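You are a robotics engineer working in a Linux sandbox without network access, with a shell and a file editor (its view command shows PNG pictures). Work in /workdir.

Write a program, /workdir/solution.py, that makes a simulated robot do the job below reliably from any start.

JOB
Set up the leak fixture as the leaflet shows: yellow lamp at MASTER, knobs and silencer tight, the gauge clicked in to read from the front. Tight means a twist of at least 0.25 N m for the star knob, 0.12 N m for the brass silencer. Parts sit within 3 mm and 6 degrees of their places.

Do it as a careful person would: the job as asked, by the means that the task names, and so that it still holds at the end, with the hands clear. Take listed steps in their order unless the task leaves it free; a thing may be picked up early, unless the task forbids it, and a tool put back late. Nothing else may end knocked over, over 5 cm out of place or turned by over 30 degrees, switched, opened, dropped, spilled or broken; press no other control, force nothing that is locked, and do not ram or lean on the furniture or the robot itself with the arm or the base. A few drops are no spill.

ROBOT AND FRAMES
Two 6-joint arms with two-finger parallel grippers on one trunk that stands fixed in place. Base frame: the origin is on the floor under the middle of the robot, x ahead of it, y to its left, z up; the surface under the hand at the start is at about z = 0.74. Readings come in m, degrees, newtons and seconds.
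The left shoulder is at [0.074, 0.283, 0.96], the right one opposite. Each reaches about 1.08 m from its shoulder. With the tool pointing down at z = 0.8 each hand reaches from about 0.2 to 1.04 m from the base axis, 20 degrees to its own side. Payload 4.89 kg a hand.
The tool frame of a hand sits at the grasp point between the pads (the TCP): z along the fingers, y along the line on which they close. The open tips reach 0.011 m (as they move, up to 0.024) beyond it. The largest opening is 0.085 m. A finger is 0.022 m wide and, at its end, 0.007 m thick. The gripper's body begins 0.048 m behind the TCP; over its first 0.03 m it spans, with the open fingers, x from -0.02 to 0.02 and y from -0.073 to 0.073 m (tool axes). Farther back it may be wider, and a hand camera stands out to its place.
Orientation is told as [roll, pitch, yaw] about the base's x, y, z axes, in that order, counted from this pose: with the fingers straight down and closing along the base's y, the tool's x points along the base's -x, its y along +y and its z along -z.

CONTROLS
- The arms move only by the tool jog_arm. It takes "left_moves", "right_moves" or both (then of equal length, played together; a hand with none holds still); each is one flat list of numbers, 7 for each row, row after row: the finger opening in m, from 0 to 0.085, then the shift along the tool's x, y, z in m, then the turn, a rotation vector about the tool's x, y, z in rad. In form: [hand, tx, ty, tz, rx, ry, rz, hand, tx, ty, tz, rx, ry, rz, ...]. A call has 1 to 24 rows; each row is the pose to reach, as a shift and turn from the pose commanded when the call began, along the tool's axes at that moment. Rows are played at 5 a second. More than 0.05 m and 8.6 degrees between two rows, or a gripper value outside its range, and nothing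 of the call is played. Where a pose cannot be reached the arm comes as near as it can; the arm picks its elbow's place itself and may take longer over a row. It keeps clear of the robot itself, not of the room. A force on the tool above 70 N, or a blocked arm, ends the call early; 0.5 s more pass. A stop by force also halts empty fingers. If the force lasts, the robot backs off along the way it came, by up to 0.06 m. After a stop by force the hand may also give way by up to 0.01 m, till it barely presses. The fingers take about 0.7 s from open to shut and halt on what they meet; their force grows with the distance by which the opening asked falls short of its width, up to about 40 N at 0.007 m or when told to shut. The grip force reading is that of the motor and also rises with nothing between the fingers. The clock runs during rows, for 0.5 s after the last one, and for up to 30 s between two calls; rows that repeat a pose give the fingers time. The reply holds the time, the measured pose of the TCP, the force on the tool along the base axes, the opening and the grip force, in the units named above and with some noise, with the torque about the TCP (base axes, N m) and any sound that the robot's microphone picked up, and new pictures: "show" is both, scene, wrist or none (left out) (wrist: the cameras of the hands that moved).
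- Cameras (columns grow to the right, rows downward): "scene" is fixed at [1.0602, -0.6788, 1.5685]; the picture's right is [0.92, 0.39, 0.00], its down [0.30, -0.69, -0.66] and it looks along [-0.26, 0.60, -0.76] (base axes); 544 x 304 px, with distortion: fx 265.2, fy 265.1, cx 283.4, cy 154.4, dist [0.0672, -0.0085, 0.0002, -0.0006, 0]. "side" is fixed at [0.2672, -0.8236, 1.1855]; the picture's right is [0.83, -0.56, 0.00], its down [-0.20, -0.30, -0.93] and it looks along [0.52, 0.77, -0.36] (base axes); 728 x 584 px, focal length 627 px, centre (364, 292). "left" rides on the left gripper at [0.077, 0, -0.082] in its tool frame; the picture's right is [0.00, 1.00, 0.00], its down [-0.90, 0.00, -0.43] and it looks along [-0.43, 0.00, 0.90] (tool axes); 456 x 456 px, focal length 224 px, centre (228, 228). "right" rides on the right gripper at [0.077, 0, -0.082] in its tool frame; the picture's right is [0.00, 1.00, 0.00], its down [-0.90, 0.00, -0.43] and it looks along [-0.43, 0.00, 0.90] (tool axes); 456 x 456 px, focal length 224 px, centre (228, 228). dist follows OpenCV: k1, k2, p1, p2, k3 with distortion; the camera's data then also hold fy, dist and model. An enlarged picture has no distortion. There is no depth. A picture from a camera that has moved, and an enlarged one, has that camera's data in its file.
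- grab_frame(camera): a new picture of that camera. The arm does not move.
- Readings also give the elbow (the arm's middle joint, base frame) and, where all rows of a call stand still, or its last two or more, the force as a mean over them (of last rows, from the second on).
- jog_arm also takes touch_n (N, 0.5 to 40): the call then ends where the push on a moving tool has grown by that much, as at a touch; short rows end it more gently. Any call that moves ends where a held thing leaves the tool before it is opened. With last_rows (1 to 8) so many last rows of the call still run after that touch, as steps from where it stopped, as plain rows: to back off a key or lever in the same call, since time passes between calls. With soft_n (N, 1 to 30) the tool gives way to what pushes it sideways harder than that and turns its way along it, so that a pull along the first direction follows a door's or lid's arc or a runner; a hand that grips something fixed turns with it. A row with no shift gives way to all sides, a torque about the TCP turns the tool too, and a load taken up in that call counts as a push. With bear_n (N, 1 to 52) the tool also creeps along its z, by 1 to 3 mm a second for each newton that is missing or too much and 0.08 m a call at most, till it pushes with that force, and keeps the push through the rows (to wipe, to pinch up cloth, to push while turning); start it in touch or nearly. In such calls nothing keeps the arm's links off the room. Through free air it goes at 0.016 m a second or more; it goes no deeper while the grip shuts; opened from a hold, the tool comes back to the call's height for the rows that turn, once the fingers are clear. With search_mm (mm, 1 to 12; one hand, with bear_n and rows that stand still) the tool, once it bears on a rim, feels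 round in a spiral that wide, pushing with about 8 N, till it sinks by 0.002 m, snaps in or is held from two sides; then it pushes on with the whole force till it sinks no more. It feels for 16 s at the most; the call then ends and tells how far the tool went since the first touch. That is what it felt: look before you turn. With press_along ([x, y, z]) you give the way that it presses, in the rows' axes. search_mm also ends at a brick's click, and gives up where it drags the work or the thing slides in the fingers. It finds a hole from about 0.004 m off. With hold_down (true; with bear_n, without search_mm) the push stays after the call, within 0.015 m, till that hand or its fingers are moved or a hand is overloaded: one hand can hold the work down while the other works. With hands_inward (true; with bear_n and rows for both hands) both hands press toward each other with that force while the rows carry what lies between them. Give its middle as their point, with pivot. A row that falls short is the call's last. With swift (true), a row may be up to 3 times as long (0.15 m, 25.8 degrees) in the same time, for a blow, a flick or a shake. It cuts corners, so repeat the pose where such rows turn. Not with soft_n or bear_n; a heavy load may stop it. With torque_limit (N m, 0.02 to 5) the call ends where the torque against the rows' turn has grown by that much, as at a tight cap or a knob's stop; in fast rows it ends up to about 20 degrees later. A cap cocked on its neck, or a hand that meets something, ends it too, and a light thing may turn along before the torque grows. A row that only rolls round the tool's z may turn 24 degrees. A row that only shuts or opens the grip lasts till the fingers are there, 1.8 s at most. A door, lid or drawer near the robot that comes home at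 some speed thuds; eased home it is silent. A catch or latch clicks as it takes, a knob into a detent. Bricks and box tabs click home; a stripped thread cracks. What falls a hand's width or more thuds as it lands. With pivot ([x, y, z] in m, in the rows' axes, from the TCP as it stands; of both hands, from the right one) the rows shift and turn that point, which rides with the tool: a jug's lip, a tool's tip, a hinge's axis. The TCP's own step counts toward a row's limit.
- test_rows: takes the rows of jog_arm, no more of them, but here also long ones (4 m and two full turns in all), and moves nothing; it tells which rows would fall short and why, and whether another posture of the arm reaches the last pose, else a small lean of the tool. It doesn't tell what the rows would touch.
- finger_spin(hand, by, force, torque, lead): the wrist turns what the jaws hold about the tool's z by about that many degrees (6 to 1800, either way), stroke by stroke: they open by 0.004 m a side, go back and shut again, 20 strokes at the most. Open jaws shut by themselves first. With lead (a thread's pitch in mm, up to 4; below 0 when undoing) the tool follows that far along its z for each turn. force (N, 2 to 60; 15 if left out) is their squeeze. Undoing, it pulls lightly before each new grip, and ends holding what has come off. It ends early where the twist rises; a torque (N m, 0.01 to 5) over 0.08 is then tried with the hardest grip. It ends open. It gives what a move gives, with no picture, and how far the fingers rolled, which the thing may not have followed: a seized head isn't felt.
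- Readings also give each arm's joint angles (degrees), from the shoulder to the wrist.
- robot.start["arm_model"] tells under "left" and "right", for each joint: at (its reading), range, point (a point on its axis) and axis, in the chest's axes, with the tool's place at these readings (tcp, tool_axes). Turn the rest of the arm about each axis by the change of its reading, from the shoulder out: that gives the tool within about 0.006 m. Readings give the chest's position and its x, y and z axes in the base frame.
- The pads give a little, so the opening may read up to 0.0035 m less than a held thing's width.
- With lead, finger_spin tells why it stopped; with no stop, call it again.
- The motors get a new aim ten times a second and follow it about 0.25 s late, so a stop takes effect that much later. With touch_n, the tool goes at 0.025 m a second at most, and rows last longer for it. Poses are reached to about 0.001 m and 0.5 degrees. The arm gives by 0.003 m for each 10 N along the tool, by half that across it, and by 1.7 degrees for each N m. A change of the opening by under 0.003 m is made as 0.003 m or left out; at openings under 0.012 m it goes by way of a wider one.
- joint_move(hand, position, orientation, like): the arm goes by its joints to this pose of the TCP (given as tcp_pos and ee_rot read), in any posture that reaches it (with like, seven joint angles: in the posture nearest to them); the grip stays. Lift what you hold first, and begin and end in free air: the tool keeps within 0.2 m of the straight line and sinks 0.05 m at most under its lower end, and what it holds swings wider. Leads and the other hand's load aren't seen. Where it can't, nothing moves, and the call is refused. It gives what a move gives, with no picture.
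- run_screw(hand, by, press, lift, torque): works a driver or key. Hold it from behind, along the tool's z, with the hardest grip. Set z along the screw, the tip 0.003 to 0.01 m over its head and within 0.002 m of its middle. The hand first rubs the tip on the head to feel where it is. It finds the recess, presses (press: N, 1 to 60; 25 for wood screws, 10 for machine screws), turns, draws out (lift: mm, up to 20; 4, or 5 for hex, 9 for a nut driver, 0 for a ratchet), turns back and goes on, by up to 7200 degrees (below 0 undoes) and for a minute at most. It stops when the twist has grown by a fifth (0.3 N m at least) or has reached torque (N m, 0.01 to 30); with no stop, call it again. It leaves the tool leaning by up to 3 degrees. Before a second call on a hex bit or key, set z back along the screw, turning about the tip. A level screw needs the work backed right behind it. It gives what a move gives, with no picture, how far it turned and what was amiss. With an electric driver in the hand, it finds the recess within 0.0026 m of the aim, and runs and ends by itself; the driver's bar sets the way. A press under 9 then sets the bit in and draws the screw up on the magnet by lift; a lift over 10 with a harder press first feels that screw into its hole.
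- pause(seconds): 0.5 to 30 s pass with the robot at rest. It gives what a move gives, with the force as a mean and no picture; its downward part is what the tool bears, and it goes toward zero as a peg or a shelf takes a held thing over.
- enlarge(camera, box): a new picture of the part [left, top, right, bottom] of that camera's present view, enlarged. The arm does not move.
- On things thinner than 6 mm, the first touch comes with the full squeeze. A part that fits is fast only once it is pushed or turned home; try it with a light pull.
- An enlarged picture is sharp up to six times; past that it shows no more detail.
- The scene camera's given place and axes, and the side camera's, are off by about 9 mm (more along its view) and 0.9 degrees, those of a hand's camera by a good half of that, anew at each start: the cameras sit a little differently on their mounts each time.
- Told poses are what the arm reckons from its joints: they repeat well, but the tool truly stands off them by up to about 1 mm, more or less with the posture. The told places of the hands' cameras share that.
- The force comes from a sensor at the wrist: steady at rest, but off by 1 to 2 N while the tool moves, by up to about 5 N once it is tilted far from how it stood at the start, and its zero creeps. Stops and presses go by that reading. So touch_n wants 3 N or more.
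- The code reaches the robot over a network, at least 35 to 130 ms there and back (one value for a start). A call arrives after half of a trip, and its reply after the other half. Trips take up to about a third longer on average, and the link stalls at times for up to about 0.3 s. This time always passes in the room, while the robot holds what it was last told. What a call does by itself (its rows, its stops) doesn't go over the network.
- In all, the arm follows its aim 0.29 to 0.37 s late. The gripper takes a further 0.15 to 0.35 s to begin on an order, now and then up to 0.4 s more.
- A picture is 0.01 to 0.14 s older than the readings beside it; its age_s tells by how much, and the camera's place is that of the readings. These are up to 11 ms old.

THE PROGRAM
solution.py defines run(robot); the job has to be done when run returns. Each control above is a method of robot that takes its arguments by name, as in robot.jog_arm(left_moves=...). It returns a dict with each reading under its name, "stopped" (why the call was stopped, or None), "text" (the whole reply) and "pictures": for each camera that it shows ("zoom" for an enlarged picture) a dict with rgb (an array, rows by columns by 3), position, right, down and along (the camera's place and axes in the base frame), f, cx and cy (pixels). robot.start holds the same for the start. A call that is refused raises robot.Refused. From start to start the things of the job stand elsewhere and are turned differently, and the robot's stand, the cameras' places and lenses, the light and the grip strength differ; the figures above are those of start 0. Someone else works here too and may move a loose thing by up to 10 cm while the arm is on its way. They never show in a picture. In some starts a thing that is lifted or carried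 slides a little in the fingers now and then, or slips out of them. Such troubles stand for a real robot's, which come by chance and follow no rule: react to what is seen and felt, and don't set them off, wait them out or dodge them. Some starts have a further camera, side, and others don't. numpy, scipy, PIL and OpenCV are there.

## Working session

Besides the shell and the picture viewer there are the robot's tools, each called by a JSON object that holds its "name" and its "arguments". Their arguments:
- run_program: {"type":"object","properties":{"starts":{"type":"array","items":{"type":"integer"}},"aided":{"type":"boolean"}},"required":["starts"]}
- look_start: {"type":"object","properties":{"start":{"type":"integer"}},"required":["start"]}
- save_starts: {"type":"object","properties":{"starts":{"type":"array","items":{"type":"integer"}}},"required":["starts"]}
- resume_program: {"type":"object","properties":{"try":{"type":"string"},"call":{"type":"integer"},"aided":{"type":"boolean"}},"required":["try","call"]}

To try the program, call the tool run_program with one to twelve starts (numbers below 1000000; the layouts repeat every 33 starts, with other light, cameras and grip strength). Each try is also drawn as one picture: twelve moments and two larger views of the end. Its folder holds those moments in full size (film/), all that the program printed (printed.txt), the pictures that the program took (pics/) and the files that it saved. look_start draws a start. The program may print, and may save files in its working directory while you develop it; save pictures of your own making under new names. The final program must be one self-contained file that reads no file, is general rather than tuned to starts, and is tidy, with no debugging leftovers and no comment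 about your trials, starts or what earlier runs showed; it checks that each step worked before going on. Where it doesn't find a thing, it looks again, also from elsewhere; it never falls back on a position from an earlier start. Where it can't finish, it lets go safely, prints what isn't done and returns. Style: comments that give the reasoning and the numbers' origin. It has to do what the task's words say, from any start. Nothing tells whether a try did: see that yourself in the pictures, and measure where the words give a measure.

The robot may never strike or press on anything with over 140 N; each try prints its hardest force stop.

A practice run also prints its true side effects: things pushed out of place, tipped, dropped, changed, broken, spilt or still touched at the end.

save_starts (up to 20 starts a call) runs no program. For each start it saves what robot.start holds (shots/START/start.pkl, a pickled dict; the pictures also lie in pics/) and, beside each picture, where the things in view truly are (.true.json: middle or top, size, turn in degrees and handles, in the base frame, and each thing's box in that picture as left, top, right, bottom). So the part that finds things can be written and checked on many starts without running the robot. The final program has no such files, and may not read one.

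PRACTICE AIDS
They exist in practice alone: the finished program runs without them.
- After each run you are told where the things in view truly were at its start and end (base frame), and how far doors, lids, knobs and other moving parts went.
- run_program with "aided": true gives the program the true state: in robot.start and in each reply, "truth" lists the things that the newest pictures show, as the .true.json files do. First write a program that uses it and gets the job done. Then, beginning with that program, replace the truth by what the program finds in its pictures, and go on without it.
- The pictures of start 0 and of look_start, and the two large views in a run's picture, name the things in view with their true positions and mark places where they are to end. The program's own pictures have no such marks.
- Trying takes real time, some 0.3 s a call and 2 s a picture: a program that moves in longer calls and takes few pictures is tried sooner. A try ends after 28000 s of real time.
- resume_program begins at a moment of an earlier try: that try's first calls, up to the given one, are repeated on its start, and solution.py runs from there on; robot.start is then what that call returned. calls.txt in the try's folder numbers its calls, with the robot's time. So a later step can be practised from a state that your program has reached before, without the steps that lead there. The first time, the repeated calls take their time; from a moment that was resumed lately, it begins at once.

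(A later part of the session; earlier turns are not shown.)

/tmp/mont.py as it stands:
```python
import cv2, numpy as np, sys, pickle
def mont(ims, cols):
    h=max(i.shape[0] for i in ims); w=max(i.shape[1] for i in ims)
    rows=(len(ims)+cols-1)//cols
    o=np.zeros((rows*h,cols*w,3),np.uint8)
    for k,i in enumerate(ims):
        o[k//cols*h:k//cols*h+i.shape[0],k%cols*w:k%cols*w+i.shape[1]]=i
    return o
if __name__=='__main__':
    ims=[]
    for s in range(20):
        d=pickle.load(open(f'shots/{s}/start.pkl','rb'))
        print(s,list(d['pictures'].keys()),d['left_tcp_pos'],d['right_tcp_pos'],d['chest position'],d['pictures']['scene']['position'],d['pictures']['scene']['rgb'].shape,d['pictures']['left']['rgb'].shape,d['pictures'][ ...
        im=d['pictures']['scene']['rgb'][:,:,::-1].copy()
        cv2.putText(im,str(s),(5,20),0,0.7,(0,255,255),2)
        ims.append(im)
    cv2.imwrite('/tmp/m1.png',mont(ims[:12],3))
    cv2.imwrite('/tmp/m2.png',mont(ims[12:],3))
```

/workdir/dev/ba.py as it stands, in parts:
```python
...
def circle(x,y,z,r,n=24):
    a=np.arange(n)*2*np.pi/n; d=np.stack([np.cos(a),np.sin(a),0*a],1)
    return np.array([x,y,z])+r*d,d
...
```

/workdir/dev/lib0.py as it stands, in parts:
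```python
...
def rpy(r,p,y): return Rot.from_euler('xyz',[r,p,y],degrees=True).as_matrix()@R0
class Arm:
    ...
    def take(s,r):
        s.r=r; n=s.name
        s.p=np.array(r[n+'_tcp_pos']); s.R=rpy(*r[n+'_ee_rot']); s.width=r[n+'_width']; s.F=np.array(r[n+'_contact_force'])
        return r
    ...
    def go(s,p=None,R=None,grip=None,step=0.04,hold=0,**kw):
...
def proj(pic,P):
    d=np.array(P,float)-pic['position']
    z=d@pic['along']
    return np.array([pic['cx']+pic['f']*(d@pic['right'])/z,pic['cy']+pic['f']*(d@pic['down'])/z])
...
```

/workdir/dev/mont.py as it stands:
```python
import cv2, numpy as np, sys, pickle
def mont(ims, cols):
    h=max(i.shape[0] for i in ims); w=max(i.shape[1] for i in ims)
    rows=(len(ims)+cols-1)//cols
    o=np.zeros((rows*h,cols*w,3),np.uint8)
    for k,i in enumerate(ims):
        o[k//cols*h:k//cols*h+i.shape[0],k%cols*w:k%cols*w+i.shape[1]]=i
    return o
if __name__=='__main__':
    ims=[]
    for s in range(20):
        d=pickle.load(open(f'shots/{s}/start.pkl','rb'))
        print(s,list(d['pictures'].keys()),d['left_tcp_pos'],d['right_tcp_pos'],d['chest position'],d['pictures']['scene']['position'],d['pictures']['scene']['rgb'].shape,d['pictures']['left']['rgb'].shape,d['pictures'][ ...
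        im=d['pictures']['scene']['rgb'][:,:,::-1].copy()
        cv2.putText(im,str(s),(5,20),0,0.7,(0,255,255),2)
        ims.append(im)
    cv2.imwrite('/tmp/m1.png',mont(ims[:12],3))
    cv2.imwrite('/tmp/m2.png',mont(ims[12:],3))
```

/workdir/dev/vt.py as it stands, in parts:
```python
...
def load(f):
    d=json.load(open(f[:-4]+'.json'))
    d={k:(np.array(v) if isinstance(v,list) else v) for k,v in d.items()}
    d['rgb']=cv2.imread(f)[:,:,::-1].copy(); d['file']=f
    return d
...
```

View /tmp/a.png

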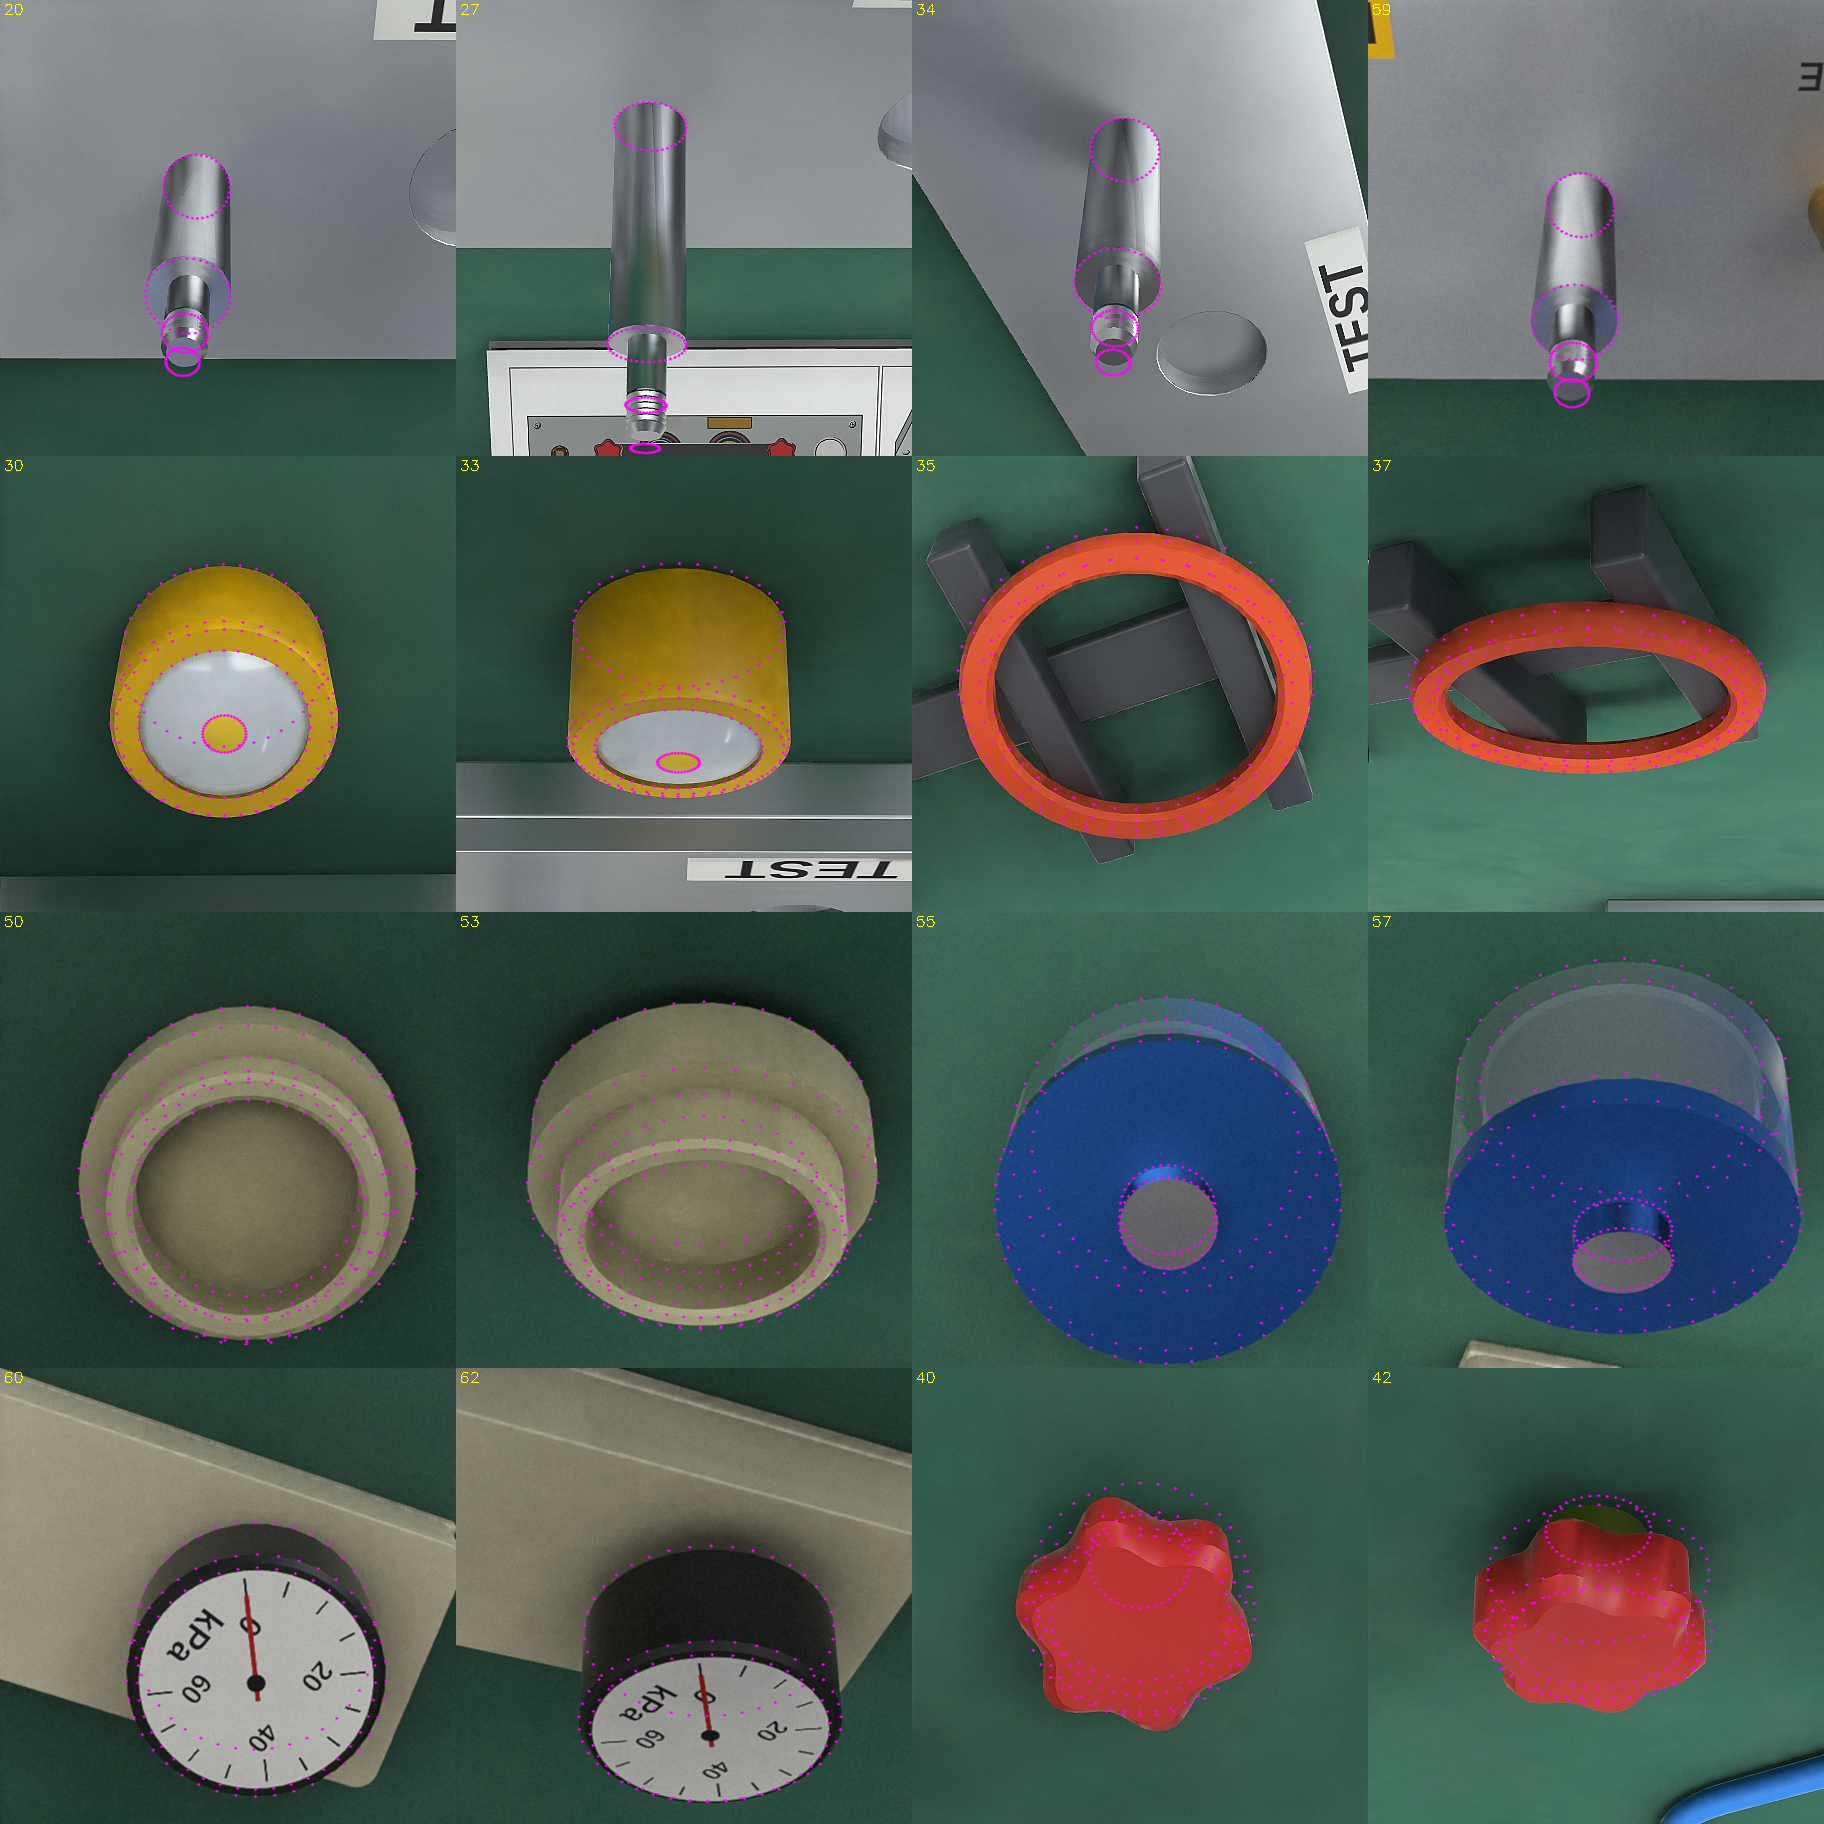

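```bash
cd /workdir/dev; cat > e3.py <<'E'
def pose(yaw,tilt): return Rot.from_euler('z',yaw,degrees=True).as_matrix()@rpy(0,-tilt,0)
def run(robot):
    L=Arm(robot,'left'); R=Arm(robot,'right')
    side=robot.start['pictures']['side']
    P=np.array([0.65,-0.25,1.10]); az=np.degrees(np.arctan2(*(P-side['position'])[1::-1]))
    def snap():
        c=proj(side,P+[0,0,.07]); robot.enlarge(camera='side',box=[int(c[0]-125),max(0,int(c[1]-100)),int(c[0]+125),max(0,int(c[1]-100))+200])
    for g in (0.085,0.06,0.037,0.006):
        R.go(P,pose(az,0),grip=g,hold=5); print(g,R.width); snap()
    for g in (0.085,0.037):
        R.go(P,pose(az-90,0),grip=g,hold=5); snap()
    R.go([0.55,-0.45,0.9],pose(0,0))
    for g in (0.085,0.07,0.058,0.048,0.037,0.02,0.006,0.0):
        R.go([0.55,-0.45,0.772],pose(0,0),grip=g,hold=6)
        r=R.go([0.55,-0.45,0.745],step=0.002,touch_n=4)
        print(g,R.width,R.p,R.F,r['stopped'])
        r=R.take(robot.pause(seconds=0.5)); print('   ',R.p,R.F)
    print(r['text'])
    R.go([0.55,-0.45,0.8])
E
cat lib0.py e3.py > ../solution.py
```

```text
(no output)
```

{"name": "run_program", "arguments": {"starts": [0], "aided": true}}

```text
start 0: the program ran to its end; ended at 65 s after 38 calls; force stops 0; side effects: none; picture: runs/006_start0/film.png
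truly, at the start (base frame, m): nylon nest middle [0.688, 0.089, 0.755], turned -48.0 degrees; seal ring middle [0.62, -0.272, 0.754], turned -68.0 degrees; master marker lamp middle [0.791, -0.125, 0.753], turned 44.0 degrees; test bell middle [0.682, 0.253, 0.758], turned 165.0 degrees; nylon nest middle [0.809, 0.134, 0.755], turned 166.0 degrees; seal ring middle [0.654, -0.356, 0.754], turned -68.0 degrees; marker lamp middle [0.779, -0.019, 0.753], turned -91.0 degrees; test bell middle [0.94, 0.416, 0.758], turned 127.0 degrees; clamp bar middle [0.609, -0.088, 0.747], turned -157.0 degrees; star knob middle [0.927, -0.342, 0.752], turned -75.0 degrees; star knob middle [0.962, -0.419, 0.752], turned -118.0 degrees; pressure gauge middle [0.809, 0.294, 0.767], turned -39.0 degrees; brass silencer middle [0.91, 0.185, 0.751], turned 162.0 degrees; seal rest middle [0.637, -0.314, 0.746], turned -68.0 degrees; fittings holder middle [0.8, 0.268, 0.75], turned -109.0 degrees
truly, at the end (base frame, m): nylon nest middle [0.688, 0.089, 0.755], turned -48.0 degrees; seal ring middle [0.62, -0.272, 0.754], turned -68.0 degrees; master marker lamp middle [0.791, -0.125, 0.753], turned 44.0 degrees; test bell middle [0.682, 0.253, 0.758], turned 165.0 degrees; nylon nest middle [0.809, 0.134, 0.755], turned 166.0 degrees; seal ring middle [0.654, -0.356, 0.754], turned -68.0 degrees; marker lamp middle [0.779, -0.019, 0.753], turned -91.0 degrees; test bell middle [0.94, 0.416, 0.758], turned 127.0 degrees; clamp bar middle [0.609, -0.088, 0.747], turned -157.0 degrees; star knob middle [0.927, -0.342, 0.752], turned -75.0 degrees; star knob middle [0.962, -0.419, 0.752], turned -118.0 degrees; pressure gauge middle [0.809, 0.294, 0.767], turned -39.0 degrees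; brass silencer middle [0.91, 0.185, 0.751], turned 162.0 degrees; seal rest middle [0.637, -0.314, 0.746], turned -68.0 degrees; fittings holder middle [0.8, 0.268, 0.75], turned -109.0 degrees
ce on the tool changed by as much as was asked; the commanded pose now lies on the row's line, as far along as the tool got
    [ 0.5495 -0.4503  0.7562] [-0.6  0.   0.9]
0.058 0.0584 [ 0.5503 -0.4498  0.7592] [ 0.2 -0.6  1. ] stopped in row 9 (right hand): the force on the tool changed by as much as was asked; the commanded pose now lies on the row's line, as far along as the tool got
    [ 0.5503 -0.4498  0.7592] [ 0.3 -0.4  0.3]
0.048 0.0484 [ 0.5502 -0.4498  0.7612] [0.3 0.1 0.8] stopped in row 8 (right hand): the force on the tool changed by as much as was asked; the commanded pose now lies on the row's line, as far along as the tool got
    [ 0.5501 -0.4498  0.7612] [0.1 0.1 0.6]
0.037 0.0372 [ 0.5501 -0.4504  0.7628] [ 0.  -0.3  0.7] stopped in row 7 (right hand): the force on the tool changed by as much as was asked; the commanded pose now lies on the row's line, as far along as the tool got
    [ 0.5501 -0.4504  0.7628] [ 0.2 -0.4  0.2]
0.02 0.0204 [ 0.5499 -0.4503  0.7641] [-0.3 -0.4  0.8] stopped in row 6 (right hand): the force on the tool changed by as much as was asked; the commanded pose now lies on the row's line, as far along as the tool got
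    [ 0.5499 -0.4503  0.7641] [ 0.  -0.5  0.5]
0.006 0.0069 [ 0.5498 -0.45    0.7642] [ 0.  -0.3  0.9] stopped in row 7 (right hand): the force on the tool changed by as much as was asked; the commanded pose now lies on the row's line, as far along as the tool got
    [ 0.5497 -0.45    0.7642] [-0.2  0.   0.1]
0.0 0.0 [ 0.5498 -0.4499  0.7639] [ 0.  -0.4  0.8] stopped in row 7 (right hand): the force on the tool changed by as much as was asked; the commanded pose now lies on the row's line, as far along as the tool got
    [ 0.5498 -0.4499  0.7639] [-0.3 -0.3  0.6]
t: 64.3
left_tcp_pos: [0.6689, 0.3463, 1.0581]
left_ee_rot: [0.0, -0.1, 0.0]
left_contact_force: [-0.2, 0.0, 0.0]
left_mean force: [-0.23, -0.05, 0.19]
left_moment: [0.0, -0.03, -0.01]
left_width: 0.0853
left_grip_force: 0.1
left_joint angles: [-5.7, 15.4, 0.0, 84.9, 100.3, 90.0, -5.8]
left_elbow: [0.173, 0.4238, 1.37]
right_tcp_pos: [0.5498, -0.4499, 0.7639]
right_ee_rot: [0.0, 0.0, -0.1]
right_contact_force: [-0.3, -0.3, 0.6]
right_mean force: [-0.21, -0.37, 0.72]
right_moment: [0.04, -0.02, 0.01]
right_width: 0.0
right_grip_force: 32.1
right_joint angles: [-19.4, 24.7, 0.0, 125.6, 150.2, 90.0, -19.3]
right_elbow: [0.23, -0.4722, 1.3462]
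chest position: [0.0, -0.0001, 0.9601]
chest axes: [[1.0, 0.0, 0.0], [0.0, 1.0, 0.0], [0.0, 0.0, 1.0]]
```

```bash
cd /workdir/runs/006_start0/pics; cat ../printed.txt | head -20; cat > /tmp/g.py <<'E'
import sys; sys.path.insert(0,'/workdir/dev')
from vt import *
ims=[]
P=np.array([0.65,-0.25,1.10])
for f in sorted(glob.glob('*zoom.png')):
    q=load(f); d=P-q['position']; d[2]=0; d/=np.linalg.norm(d); r=np.array([d[1],-d[0],0])
    u,v=np.meshgrid(np.arange(-.12,.12,.0004),np.arange(.17,-.05,-.0004))
    uv=proj(q,P+u[...,None]*r+v[...,None]*np.array([0,0,1.])).astype('f4')
    o=cv2.remap(q['rgb'],uv[...,0],uv[...,1],cv2.INTER_CUBIC)[:,:,::-1]
    o=(255*(o/255.)**.6).astype('u1').copy()
    o[::50,::4]=(0,255,255); o[::4,::50]=(0,255,255)
    ims.append(o)
cv2.imwrite('/tmp/a.png',mont(ims,3))
E
python3 /tmp/g.py
```

```text
0.085 0.0853
0.06 0.0603
0.037 0.0372
0.006 0.0064
0.085 0.0853 [ 0.5502 -0.45    0.7509] [-0.2  0.   1.5] stopped in row 14 (right hand): the force on the tool changed by as much as was asked; the commanded pose now lies on the row's line, as far along as the tool got
    [ 0.5502 -0.45    0.751 ] [-0.1 -0.1  0.8]
0.07 0.0704 [ 0.5495 -0.4502  0.7562] [-0.5  0.3  1. ] stopped in row 10 (right hand): the force on the tool changed by as much as was asked; the commanded pose now lies on the row's line, as far along as the tool got
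    [ 0.5495 -0.4503  0.7562] [-0.6  0.   0.9]
0.058 0.0584 [ 0.5503 -0.4498  0.7592] [ 0.2 -0.6  1. ] stopped in row 9 (right hand): the force on the tool changed by as much as was asked; the commanded pose now lies on the row's line, as far along as the tool got
    [ 0.5503 -0.4498  0.7592] [ 0.3 -0.4  0.3]
0.048 0.0484 [ 0.5502 -0.4498  0.7612] [0.3 0.1 0.8] stopped in row 8 (right hand): the force on the tool changed by as much as was asked; the commanded pose now lies on the row's line, as far along as the tool got
    [ 0.5501 -0.4498  0.7612] [0.1 0.1 0.6]
0.037 0.0372 [ 0.5501 -0.4504  0.7628] [ 0.  -0.3  0.7] stopped in row 7 (right hand): the force on the tool changed by as much as was asked; the commanded pose now lies on the row's line, as far along as the tool got
    [ 0.5501 -0.4504  0.7628] [ 0.2 -0.4  0.2]
0.02 0.0204 [ 0.5499 -0.4503  0.7641] [-0.3 -0.4  0.8] stopped in row 6 (right hand): the force on the tool changed by as much as was asked; the commanded pose now lies on the row's line, as far along as the tool got
    [ 0.5499 -0.4503  0.7641] [ 0.  -0.5  0.5]
0.006 0.0069 [ 0.5498 -0.45    0.7642] [ 0.  -0.3  0.9] stopped in row 7 (right hand): the force on the tool changed by as much as was asked; the commanded pose now lies on the row's line, as far along as the tool got
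    [ 0.5497 -0.45    0.7642] [-0.2  0.   0.1]
0.0 0.0 [ 0.5498 -0.4499  0.7639] [ 0.  -0.4  0.8] stopped in row 7 (right hand): the force on the tool changed by as much as was asked; the commanded pose now lies on the row's line, as far along as the tool got
    [ 0.5498 -0.4499  0.7639] [-0.3 -0.3  0.6]
```

View /tmp/a.png

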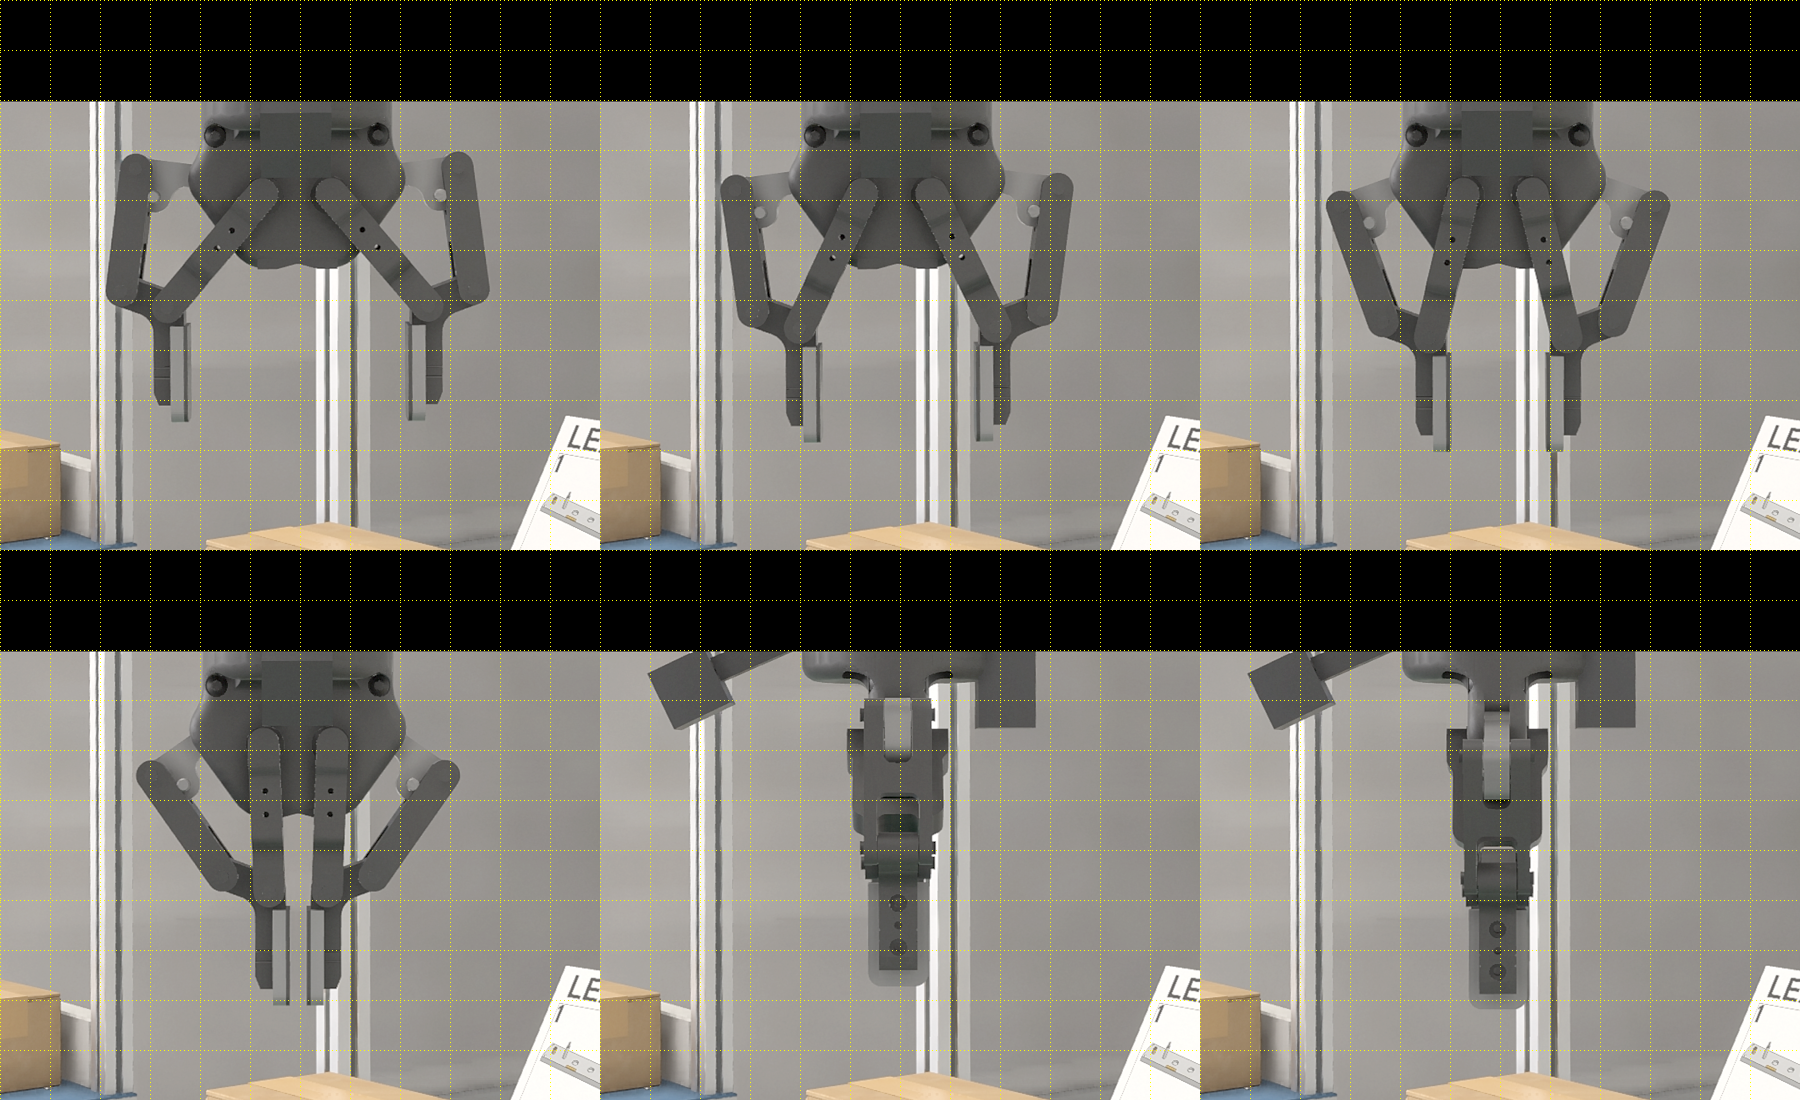

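```bash
cd /workdir/dev; cat > a_core.py <<'E'
import cv2
import numpy as np
from scipy.optimize import least_squares
from scipy.spatial.transform import Rotation

MM = 0.001
BENCH = 0.74
UP = np.array([0.0, 0.0, 1.0])


# ---------------------------------------------------------------- poses (4 x 4 matrices)

def shift(x=0.0, y=0.0, z=0.0):
    pose = np.eye(4)
    pose[:3, 3] = x, y, z
    return pose


def turn(axis, degrees):
    i, j = {'x': (1, 2), 'y': (2, 0), 'z': (0, 1)}[axis]
    pose = np.eye(4)
    pose[i, i] = pose[j, j] = np.cos(np.radians(degrees))
    pose[j, i] = np.sin(np.radians(degrees))
    pose[i, j] = -pose[j, i]
    return pose


def twist(vector):
    """Pose from a shift and a rotation vector."""
    pose = shift(*vector[:3])
    pose[:3, :3] = cv2.Rodrigues(np.array(vector[3:6], float))[0]
    return pose


def untwist(pose):
    return np.r_[pose[:3, 3], Rotation.from_matrix(pose[:3, :3]).as_rotvec()]


def apply(pose, points):
    return np.asarray(points) @ pose[:3, :3].T + pose[:3, 3]


def wrap(degrees, period=360):
    return (degrees + period / 2) % period - period / 2


def yaw_of(pose):
    """Heading read off the y axis, which stays level when a hand tilts."""
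    return np.degrees(np.arctan2(-pose[0, 1], pose[1, 1]))


def lean_of(pose):
    return np.degrees(np.arccos(np.clip(pose[2, 2], -1, 1)))


def raised(pose, height):
    return shift(z=height) @ pose


def hand_pose(point, yaw, tilt=0.0):
    """Fingers down, turned by yaw, then tilted about their closing line to point ahead."""
    return shift(*point) @ turn('z', yaw) @ turn('y', 180 - tilt)


inv = np.linalg.inv


class Trouble(Exception):
    """A step did not work as planned."""


# ---------------------------------------------------------------- the arms

WIDE = 0.085
CAMERA = shift(0.0766, 0, -0.0818) @ turn('y', -25.44) @ turn('z', 90)


def tip_depth(opening):
    """How far the finger tips reach beyond the TCP (measured by touching the bench)."""
    return np.interp(opening / MM, [0, 6, 20, 37, 48, 58, 70, 85],
                     [23.9, 24.2, 24.1, 22.8, 21.2, 19.2, 16.2, 11.0]) * MM


class Arm:
    # Link lengths from robot.start['arm_model']: upper arm and forearm together, the sideways
    # offset of the wrist, and the two wrist links.
    LINKS, OFFSET, WRIST, TOOL = 0.817, 0.134, 0.100, 0.242
    STRETCH = 0.811  # leaves the elbow bent by 14 degrees, where the arm still tracks well
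    ROLL = 168       # the last joint ends at 175 degrees

    def __init__(self, robot, side, base):
        self.robot, self.side, self.base = robot, side, np.array(base)
        self.sign = 1 if side == 'left' else -1
        self.mount = np.zeros(6)  # how the camera truly sits against its told place
        self.read(robot.start)
        self.grip = min(WIDE, self.width)

    def read(self, reply):
        self.reply = reply
        self.pose = shift(*reply[self.side + '_tcp_pos'])
        roll, pitch, yaw = reply[self.side + '_ee_rot']
        self.pose = self.pose @ turn('z', yaw) @ turn('y', pitch) @ turn('x', roll) @ turn('y', 180)
        self.width = reply[self.side + '_width']
        self.force = np.array(reply.get(self.side + '_mean force', reply[self.side + '_contact_force']))
        self.moment = np.array(reply[self.side + '_moment'])
        return reply['stopped']

    def posture(self, pose):
        """Distance from shoulder to wrist, and the last joint's angle, for one or many poses."""
        along = pose[..., :3, 2]
        wrist = pose[..., :3, 3] - self.TOOL * along - self.base
        radius = np.maximum(np.hypot(wrist[..., 0], wrist[..., 1]), self.OFFSET)
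        heading = np.arctan2(wrist[..., 1], wrist[..., 0]) + self.sign * np.arcsin(self.OFFSET / radius)
        across = np.stack([-np.sin(heading), np.cos(heading), 0 * heading], -1)
        ahead = np.cross(along, across)
        ahead /= np.linalg.norm(ahead, axis=-1, keepdims=True)
        wrist = wrist - self.WRIST * ahead + self.sign * self.OFFSET * across
        roll = np.arctan2(-(ahead * pose[..., :3, 1]).sum(-1), -(ahead * pose[..., :3, 0]).sum(-1))
        return np.linalg.norm(wrist, axis=-1), np.degrees(roll)

    def reaches(self, pose, margin=0.0):
        stretch, roll = self.posture(pose)
        return (stretch < self.STRETCH - margin) & (np.abs(roll) < self.ROLL)

    def within_reach(self, pose):
        """The pose, drawn towards the shoulder as far as the arm's length asks."""
        for _ in range(4):
            excess = self.posture(pose)[0] - self.STRETCH
            if excess <= 0:
                break
            inward = (self.base - pose[:3, 3]) * [1, 1, 0]
            pose = shift(*inward * excess / np.linalg.norm(inward)) @ pose
        return pose

    def line(self, start, goal, step):
        """Poses from start to goal, turning the way round that the last joint allows."""
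        swing = wrap(yaw_of(goal) - yaw_of(start))
        roll = self.posture(goal)[1] - self.posture(start)[1]
        swing += 360 * round((roll - swing) / 360)
        first, last = turn('z', -yaw_of(start)) @ start, turn('z', -yaw_of(goal)) @ goal
        first[:3, 3] = last[:3, 3] = 0
        tilt = untwist(inv(first) @ last)
        way = goal[:3, 3] - start[:3, 3]
        angle = np.hypot(swing, np.degrees(np.linalg.norm(tilt)))
        count = int(max(np.linalg.norm(way) / step, angle / 7.5)) + 1
        return [shift(*start[:3, 3] + way * t) @ turn('z', yaw_of(start) + swing * t) @ first @ twist(tilt * t)
                for t in np.arange(1, count + 1) / count]

    def play(self, poses, **options):
        """Runs the poses as rows. Returns why the arm stopped early, or None."""
        origin = self.pose
        for at in range(0, len(poses), 23):
            chunk = poses[at:at + 23]
            rows = [float(v) for pose in chunk for v in (self.grip, *untwist(inv(origin) @ pose))]
            stopped = self.read(self.robot.jog_arm(**{self.side + '_moves': rows}, **options))
            if stopped:
                return stopped
            origin = chunk[-1]
        return None

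    def move(self, *goals, step=0.035, rest=1, **options):
        poses, start = [], self.pose
        for goal in goals:
            poses += self.line(start, goal, step)
            start = goal
        return self.play([self.within_reach(pose) for pose in poses + [start] * rest], **options)

    def settle(self, goal):
        """Trims away the millimetre by which a long move may miss."""
        for _ in range(2):
            error = untwist(inv(self.pose) @ goal)
            if np.linalg.norm(error[:3]) < 0.3 * MM and np.linalg.norm(error[3:]) < 0.005:
                break
            self.move(goal, rest=2)

    def set_grip(self, opening):
        self.grip = float(np.clip(opening, 0, WIDE))
        return self.play([self.pose] * 2)

    def touch(self, goal, force=4.0, **options):
        """Creeps to the goal; tells whether something was met on the way."""
        return bool(self.move(goal, step=0.003, rest=1, touch_n=force, **options))

    def picture(self):
        return View(self.robot.grab_frame(camera=self.side)['pictures'][self.side], self)

    def close_up(self, point, radius):
        """An enlarged picture of the ball of this radius round the point."""
        lens = self.robot.start['pictures'][self.side]
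        size = lens['rgb'].shape[0]
        x, y, z = apply(inv(self.pose @ CAMERA @ twist(self.mount)), point)
        half = np.clip(lens['f'] * radius * np.linalg.norm([x, y, z]) / z ** 2, size / 12, size / 2)
        u, v = np.clip([lens['cx'] + lens['f'] * x / z, lens['cy'] + lens['f'] * y / z], half, size - half)
        box = [int(u - half), int(v - half), int(u - half) + int(2 * half), int(v - half) + int(2 * half)]
        return View(self.robot.enlarge(camera=self.side, box=box)['pictures']['zoom'], self)


E
cat > b_see.py <<'E'
# ---------------------------------------------------------------- seeing: shapes fitted to edges

# Mixes of red, green and blue in which a thing is brighter than what lies round it.
CHANNELS = {'light': (.33, .34, .33), 'dark': (-.33, -.34, -.33), 'warm': (1, 0, -1), 'red': (1, -1, 0),
            'blue': (-.5, -.5, 1), 'pale': (0, 0, 1), 'grey': (1, 0, 0), 'black': (.3, -1, 0)}


def disc(radius, z, x=0.0, y=0.0, corners=36):
    angle = np.arange(corners) * 2 * np.pi / corners
    return np.stack([x + radius * np.cos(angle), y + radius * np.sin(angle), z + 0 * angle], 1) * MM


def turned(*profile, **where):
    """A convex turned body from (radius, height) pairs in mm."""
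    return np.concatenate([disc(radius, z, **where) for radius, z in profile])


def box(xs, ys, zs):
    return np.array([(x, y, z) for x in xs for y in ys for z in zs], float) * MM


def hand_blocks(opening):
    """The gripper as convex blocks in the tool frame, measured on side views of it."""
    half, tip = opening / 2 / MM, tip_depth(opening) / MM
    blocks = [box((-20, 20), (-42, 42), (-115, -72)), box((-15, 15), (-24, 24), (-72, -48)),
              box((-55, 40), (-38, 38), (-250, -92)), box((60, 101), (-22, 22), (-128, -90))]
    for side in (-1, 1):
        def block(width, ys, zs):
            return box((-width / 2, width / 2), [side * y for y in ys], zs)
        blocks += [block(22, (half, half + 7), (tip - 38, tip)),
                   block(16, (half + 7, half + 14), (tip - 42, tip - 6)),
                   np.r_[block(28, (half, half + 18), [tip - 39]), block(36, (half, half + 33), [tip - 47]),
                         block(40, (8, 66 + half / 6), [-85])]]
    return blocks


class View:
    """One picture of a hand's camera, with the hand's state when it was taken."""

    def __init__(self, picture, arm):
        self.arm, self.hand, self.opening = arm, arm.pose, arm.width
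        self.rgb = picture['rgb'].astype(np.float32)
        self.focal = np.array([picture['f'], picture.get('fy', picture['f'])])
        self.centre = np.array([picture['cx'], picture['cy']])
        self.distortion = picture.get('dist')
        self.told = shift(*picture['position'])
        axes = np.array([picture['right'], picture['down'], picture['along']]).T
        self.told[:3, :3] = Rotation.from_matrix(axes).as_matrix()
        self.zoom = picture['f'] / 224
        self.layers = {}

    def camera(self):
        return self.told @ twist(self.arm.mount)

    def pixels(self, points):
        """Where points given in the camera's frame appear."""
        xy = points[..., :2] / np.maximum(points[..., 2:], 0.005)
        if self.distortion is not None:
            k1, k2, _, _, k3 = self.distortion[:5]
            r2 = np.minimum((xy ** 2).sum(-1, keepdims=True), 3)
            xy = xy * (1 + r2 * (k1 + r2 * (k2 + r2 * k3)))
        return self.centre + self.focal * xy

    def project(self, points):
        return self.pixels(apply(inv(self.camera()), points))

    def on_level(self, pixel, height):
        """The point at this height that a pixel shows."""
        camera, ray = self.camera(), np.ones(np.shape(pixel)[:-1] + (3,))
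        for _ in range(6):
            ray[..., :2] += (pixel - self.pixels(ray)) / self.focal if _ else (pixel - self.centre) / self.focal - 1
        ray = ray @ camera[:3, :3].T
        return camera[:3, 3] + ray * (height - camera[2, 3]) / np.minimum(ray[..., 2:], -0.02)

    def layer(self, channel):
        if channel not in self.layers:
            self.layers[channel] = cv2.GaussianBlur(self.rgb @ np.float32(CHANNELS[channel]), (0, 0), 0.7)
        return self.layers[channel]

    def unhidden(self):
        """Mask of the pixels that the hand itself does not cover."""
        if 'hand' not in self.layers:
            mask = np.ones(self.rgb.shape[:2], np.uint8)
            for block in hand_blocks(self.opening)[:2] + hand_blocks(self.opening)[4:]:
                corners = np.clip(self.project(apply(self.hand, block)), -2e4, 2e4)
                cv2.fillConvexPoly(mask, cv2.convexHull(np.int32(corners)), 0)
            self.layers['hand'] = cv2.erode(mask, np.ones((2 * int(3 * self.zoom) + 1,) * 2, np.uint8))
        return self.layers['hand']

    def shows(self, pixels):
        return sample(self.unhidden(), pixels, cv2.INTER_NEAREST, cv2.BORDER_CONSTANT) > 0


def sample(image, pixels, how=cv2.INTER_LINEAR, border=cv2.BORDER_REPLICATE):
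    """The image's values at these places (a pixel's middle lies at its index plus a half)."""
    shape = pixels.shape[:-1]
    grid = np.float32(np.clip(pixels, -3e4, 3e4) - 0.5).reshape(shape[0], -1, 2)
    return cv2.remap(image, grid, None, how, borderMode=border).reshape(shape + image.shape[2:])


def outline(view, pose, shape):
    """Points along the outline that a shape would show: (channel, points, outward normals).

    A shape is a list of (channel, convex pieces); the pieces of one entry make one patch of colour."""
    to_camera = inv(view.camera()) @ pose
    for channel, pieces in shape:
        hulls = []
        for piece in pieces:
            pixels = view.pixels(apply(to_camera, piece))
            order = cv2.convexHull(np.float32(pixels), returnPoints=False)[:, 0]
            side = np.roll(pixels[order], -1, 0) - pixels[order]
            length = np.linalg.norm(side, axis=1) + 1e-9
            hulls.append((piece[order], pixels[order], side[:, ::-1] * [1, -1] / length[:, None], length))
        for corners, pixels, normals, length in hulls:
            if apply(to_camera, corners)[:, 2].min() < 0.02 or length.sum() > 6000:
                continue
            run = np.r_[0, np.cumsum(length)]
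            at = np.interp(np.arange(0.5, run[-1], 1.5 * view.zoom ** 0.8 + 0.5), run, np.arange(len(run)))
            index, part = at.astype(int), (at % 1)[:, None]
            points = corners[index] * (1 - part) + np.roll(corners, -1, 0)[index] * part
            seen = view.pixels(apply(to_camera, points))
            keep = view.shows(seen) if len(seen) else np.zeros(0, bool)
            for _, others, facing, _ in hulls:
                if others is not pixels:
                    keep &= ((seen @ facing.T) - (others * facing).sum(1)).max(1) > 0.5
            if keep.any():
                yield channel, points[keep], normals[index][keep]


def find_edges(layer, pixels, normals, reach):
    """Where along each normal the layer falls most steeply, and how steeply."""
    offsets = np.arange(-reach - 1, reach + 1.01, 0.5)
    lines = pixels[:, None] + offsets[:, None] * normals[:, None]
    beside = normals[:, None, ::-1] * [0.8, -0.8]
    profile = sum(sample(layer, lines + k * beside, cv2.INTER_CUBIC) for k in (-1, 0, 1)) / 3
    fall = profile[:, :-2] - profile[:, 2:]
    best = np.argmax(fall[:, 1:-1], 1) + 1
    before, peak, after = (fall[np.arange(len(best)), best + k] for k in (-1, 0, 1))
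    fraction = np.clip((before - after) / 2 / np.minimum(before - 2 * peak + after, -1e-6), -1, 1)
    return offsets[best + 1] + fraction / 2, peak * (peak >= np.maximum(before, after))


def fit_edges(views, shape, place, spread, reach):
    """Moves a shape till its outline lies on the pictures' edges.

    place(x) gives the shape's pose and sets whatever else the unknowns x stand for; spread is how far
    each unknown may be expected from 0, and reach how far off (m) the outline may lie at first.
    Returns x and the share of the outline that was found on an edge."""
    spread = np.array(spread, float)
    x, share = np.zeros(len(spread)), 0.0
    for scale in (1, 0.7, 0.45, 0.25, 0.12, 0):
        pose, matches, expected = place(x), [], 0
        for view in views:
            found = []
            depth = max(apply(inv(view.camera()), pose[:3, 3])[2], 0.05)
            span = np.clip(scale * reach * view.focal[0] / depth, 1 + view.zoom / 3, 45)
            for channel, points, normals in outline(view, pose, shape):
                pixels = view.project(apply(pose, points))
                offset, steepness = find_edges(view.layer(channel), pixels, normals, span)
                good = steepness > max(2.5, 0.25 * np.percentile(steepness, 80))
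                found.append((points[good], (pixels + offset[:, None] * normals)[good], normals[good]))
                expected += len(points)
            if found:
                matches.append((view, span / 5, *map(np.concatenate, zip(*found))))
        if sum(len(match[2]) for match in matches) < 8:
            return x, 0.0

        def misses(scaled):
            pose = place(scaled * spread)
            return np.concatenate([((view.project(apply(pose, points)) - edges) * normals).sum(1) / tolerance
                                   for view, tolerance, points, edges, normals in matches] + [scaled])

        solution = least_squares(misses, x / spread, loss=soft_loss(len(x)), diff_step=None, max_nfev=6)
        x = solution.x * spread
        share = np.sum(np.abs(solution.fun[:-len(x)]) < 2.5) / expected
    place(x)
    return x, share


def soft_loss(priors):
    """Cauchy loss on the edges, so that wrong matches hardly pull; plain squares on the priors."""
    def loss(z):
        rho = np.array([np.log1p(z), 1 / (1 + z), 0 * z])
        rho[0, -priors:], rho[1, -priors:] = z[-priors:], 1
        return rho
    return loss


def fit_pose(views, shape, guess, spread, reach):
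    """Fits a pose near the guess; spread is in mm and degrees about the guess's own axes (0: fixed)."""
    spread = np.array(spread) * np.repeat([MM, np.pi / 180], 3)
    free = spread > 0

    def place(x):
        vector = np.zeros(6)
        vector[free] = x
        return guess @ twist(vector)

    x, share = fit_edges(views, shape, place, spread[free], reach)
    return place(x), share


E
cat > c_shapes.py <<'E'
# ---------------------------------------------------------------- the kit (mm, measured in close-ups)

def ring_pieces(count=24):
    section = [(25, 1.2), (26.2, 0), (28.8, 0), (30, 1.2), (30, 3.8), (28.8, 5), (26.2, 5), (25, 3.8)]
    cuts = np.stack([disc(radius, z, corners=2 * count) for radius, z in section], 1)
    return [np.concatenate([cuts[(2 * k + j) % (2 * count)] for j in range(3)]) for k in range(count)]


LOBES = [turned((3.6, 10), (4.5, 11), (4.5, 22), (2.6, 24), x=x, y=y, corners=16) for x, y, _ in disc(14, 0, corners=6) / MM]
LAMP_BODY = turned((18, 0), (18.5, 0.6), (18.5, 23), (17.5, 24))
LENS = ('pale', [disc(14, 24)])
SHAPES = {
    'nest': [('warm', [turned((29, 6), (29, 20)), turned((24, 20), (24, 28.5), (23, 29.5))])],
    'ring': [('red', ring_pieces())],
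    'yellow lamp': [('warm', [LAMP_BODY]), LENS],
    'black lamp': [('black', [LAMP_BODY]), LENS],
    'bell': [('blue', [turned((29, 25), (29, 30))]), ('grey', [disc(8, 36)])],
    'bar': [('red', [box((-128, 128), (-14, 14), (0, 14))]), ('dark', [disc(5, 14, x=-112), disc(5, 14, x=112)])],
    'knob': [('red', LOBES + [turned((14.8, 10), (14.8, 22), (13, 24))])],
    'gauge': [('light', [disc(18.9, 42)])],
    'silencer': [('warm', [turned((6.5, 0), (6.5, 8)), turned((11, 8), (11, 18), corners=6),
                           turned((8, 18), (5.5, 37), (4.5, 38))])],
}
PLATE = [('dark', [turned((4, 0), (3.8, 0.8), x=x, y=y, corners=16) for x in (-38, 38) for y in (-203, 203)]),
         ('warm', [box((-47.5, -33.5), (17, 73), [0]), turned((9, 0), (9, 22), y=175)]),
         ('light', [box((-47.5, -33.5), (-73, -17), [0])])]


E
cat > off.py <<'E'
"""offline helpers"""
import json,glob,os,sys,pickle,types
for f in ('a_core','b_see','c_shapes'): exec(open('/workdir/dev/'+f+'.py').read())
from mont import mont
class FakeArm:
    def __init__(s,side,mount=None): s.side=side; s.mount=np.zeros(6) if mount is None else np.array(mount); s.width=0.085
def load(f,arm,width=0.085):
    d=json.load(open(f[:-4]+'.json')); d={k:(np.array(v) if isinstance(v,list) else v) for k,v in d.items()}
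    d['rgb']=cv2.imread(f)[:,:,::-1].copy()
    arm.width=width; arm.pose=np.eye(4); v=View(d,arm); v.hand=v.told@inv(CAMERA); v.id=os.path.basename(f)[:-4]
    return v
def loadrun(D,arms):
    V={};arm=None
    for f in sorted(glob.glob(D+'/pics/*.png')):
        b=os.path.basename(f)
        if b.startswith('000') or 'scene' in b or 'side' in b: continue
        if 'left' in b: arm='left'
        if 'right' in b: arm='right'
        V[int(b[:3])]=load(f,arms[arm])
    return V
def draw(v,items,text='',scale=1):
    im=np.uint8(v.rgb[:,:,::-1]).copy()
    e=cv2.Canny(v.unhidden()*255,50,100)>0; im[e]=(255,255,0)
    im=cv2.resize(im,None,fx=scale,fy=scale,interpolation=cv2.INTER_CUBIC)
    for pose,shape in items:
        for ch,P,N in outline(v,pose,shape):
            for a in v.project(apply(pose,P))*scale-.5: cv2.circle(im,tuple(np.round(a*8).astype(int)),7,(255,0,255),-1,cv2.LINE_AA,3)
    cv2.putText(im,getattr(v,'id','')+' '+text,(3,14),0,.45,(0,255,255))
    return im
E
cat > t1.py <<'E'
from off import *
import time
arms={s:FakeArm(s) for s in('left','right')}
V=loadrun('../runs/005_start0',arms)
for side,ids in(('right',(2,3,5,9,10,12,13,14,16,23,30)),('left',(40,42,43,47,48,49,51,52,53,55,62,69))):
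    A=arms[side]; g=shift(.893,-.053,.762)
    def place(x):
        A.mount=x[4:]; return g@twist([*x[:3],0,0,x[3]])
    t=time.time()
    x,sh=fit_edges([V[i] for i in ids],PLATE,place,[.01,.01,.001,.02]+[.005]*3+[.01]*3,.012)
    print(side,np.round(place(x)[:3,3],5),np.round(x*1000,2),sh,time.time()-t)
pickle.dump({s:arms[s].mount for s in arms},open('mount0.pkl','wb'))
ims=[draw(V[i],[(place(x),PLATE)]) for i in (10,48)]
V=loadrun('../runs/004_start0',arms)
for n,ids,c,yaw in (('yellow lamp',(30,33),(.791,-.125,.74),0),('ring',(35,37),(.62,-.272,.752),0),('knob',(40,42),(.927,-.342,.74),-75),('nest',(50,53),(.688,.089,.74),0),('bell',(55,57),(.682,.253,.74),0),('gauge',(60,62),(.809,.294,.746),0),('bar',(43,45),(.609,-.088,.74),-157),('black lamp',(29,31),(.779,-.019,.74),0)):
    for i in ids:
        t=time.time()
        P,sh=fit_pose([V[i]],SHAPES[n],shift(*c)@turn('z',yaw),[5,5,0,0,0,20 if n in('knob','bar') else 0],.005)
        print(n,i,np.round(P[:3,3]*1000,2),round(yaw_of(P),1),round(sh,2),round(time.time()-t,2))
        ims.append(draw(V[i],[(P,SHAPES[n])]))
cv2.imwrite('/tmp/a.png',mont(ims[:16],4))
E
python3 t1.py
```

```text
right [ 0.8902  -0.05016  0.76245] [-2.8   2.84  0.45  1.18  0.06 -3.1   4.65 -3.56  8.94 -0.45] 0.9194915254237288 0.34397339820861816
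left [ 0.89008 -0.05047  0.76255] [-2.92  2.53  0.55 -0.83 -4.12 -8.04  7.02 -1.17  0.31 -3.15] 0.8070175438596491 0.3572962284088135
yellow lamp 30 [ 790.72 -125.53  740.  ] -0.0 0.78 0.02
yellow lamp 33 [ 791.04 -125.4   740.  ] -0.0 0.78 0.02
ring 35 [ 620.7  -272.56  752.  ] -0.0 0.3 0.07
ring 37 [ 619.93 -272.46  752.  ] -0.0 0.51 0.07
knob 40 [ 929.19 -341.77  740.  ] -73.8 0.12 0.03
knob 42 [ 928.89 -341.59  740.  ] -74.8 0.15 0.03
nest 50 [688.24  87.51 740.  ] -0.0 0.64 0.02
nest 53 [688.32  87.48 740.  ] -0.0 0.79 0.02
bell 55 [682.7  253.09 740.  ] -0.0 0.81 0.02
bell 57 [683.21 252.8  740.  ] -0.0 0.95 0.02
gauge 60 [809.64 293.88 746.  ] -0.0 1.0 0.01
gauge 62 [809.74 294.04 746.  ] -0.0 1.0 0.01
bar 43 [608.34 -87.27 740.  ] -156.8 0.55 0.02
bar 45 [609.43 -87.87 740.  ] -157.0 0.7 0.02
black lamp 29 [779.25 -20.16 740.  ] -0.0 0.76 0.02
black lamp 31 [779.67 -19.78 740.  ] -0.0 0.74 0.02
```

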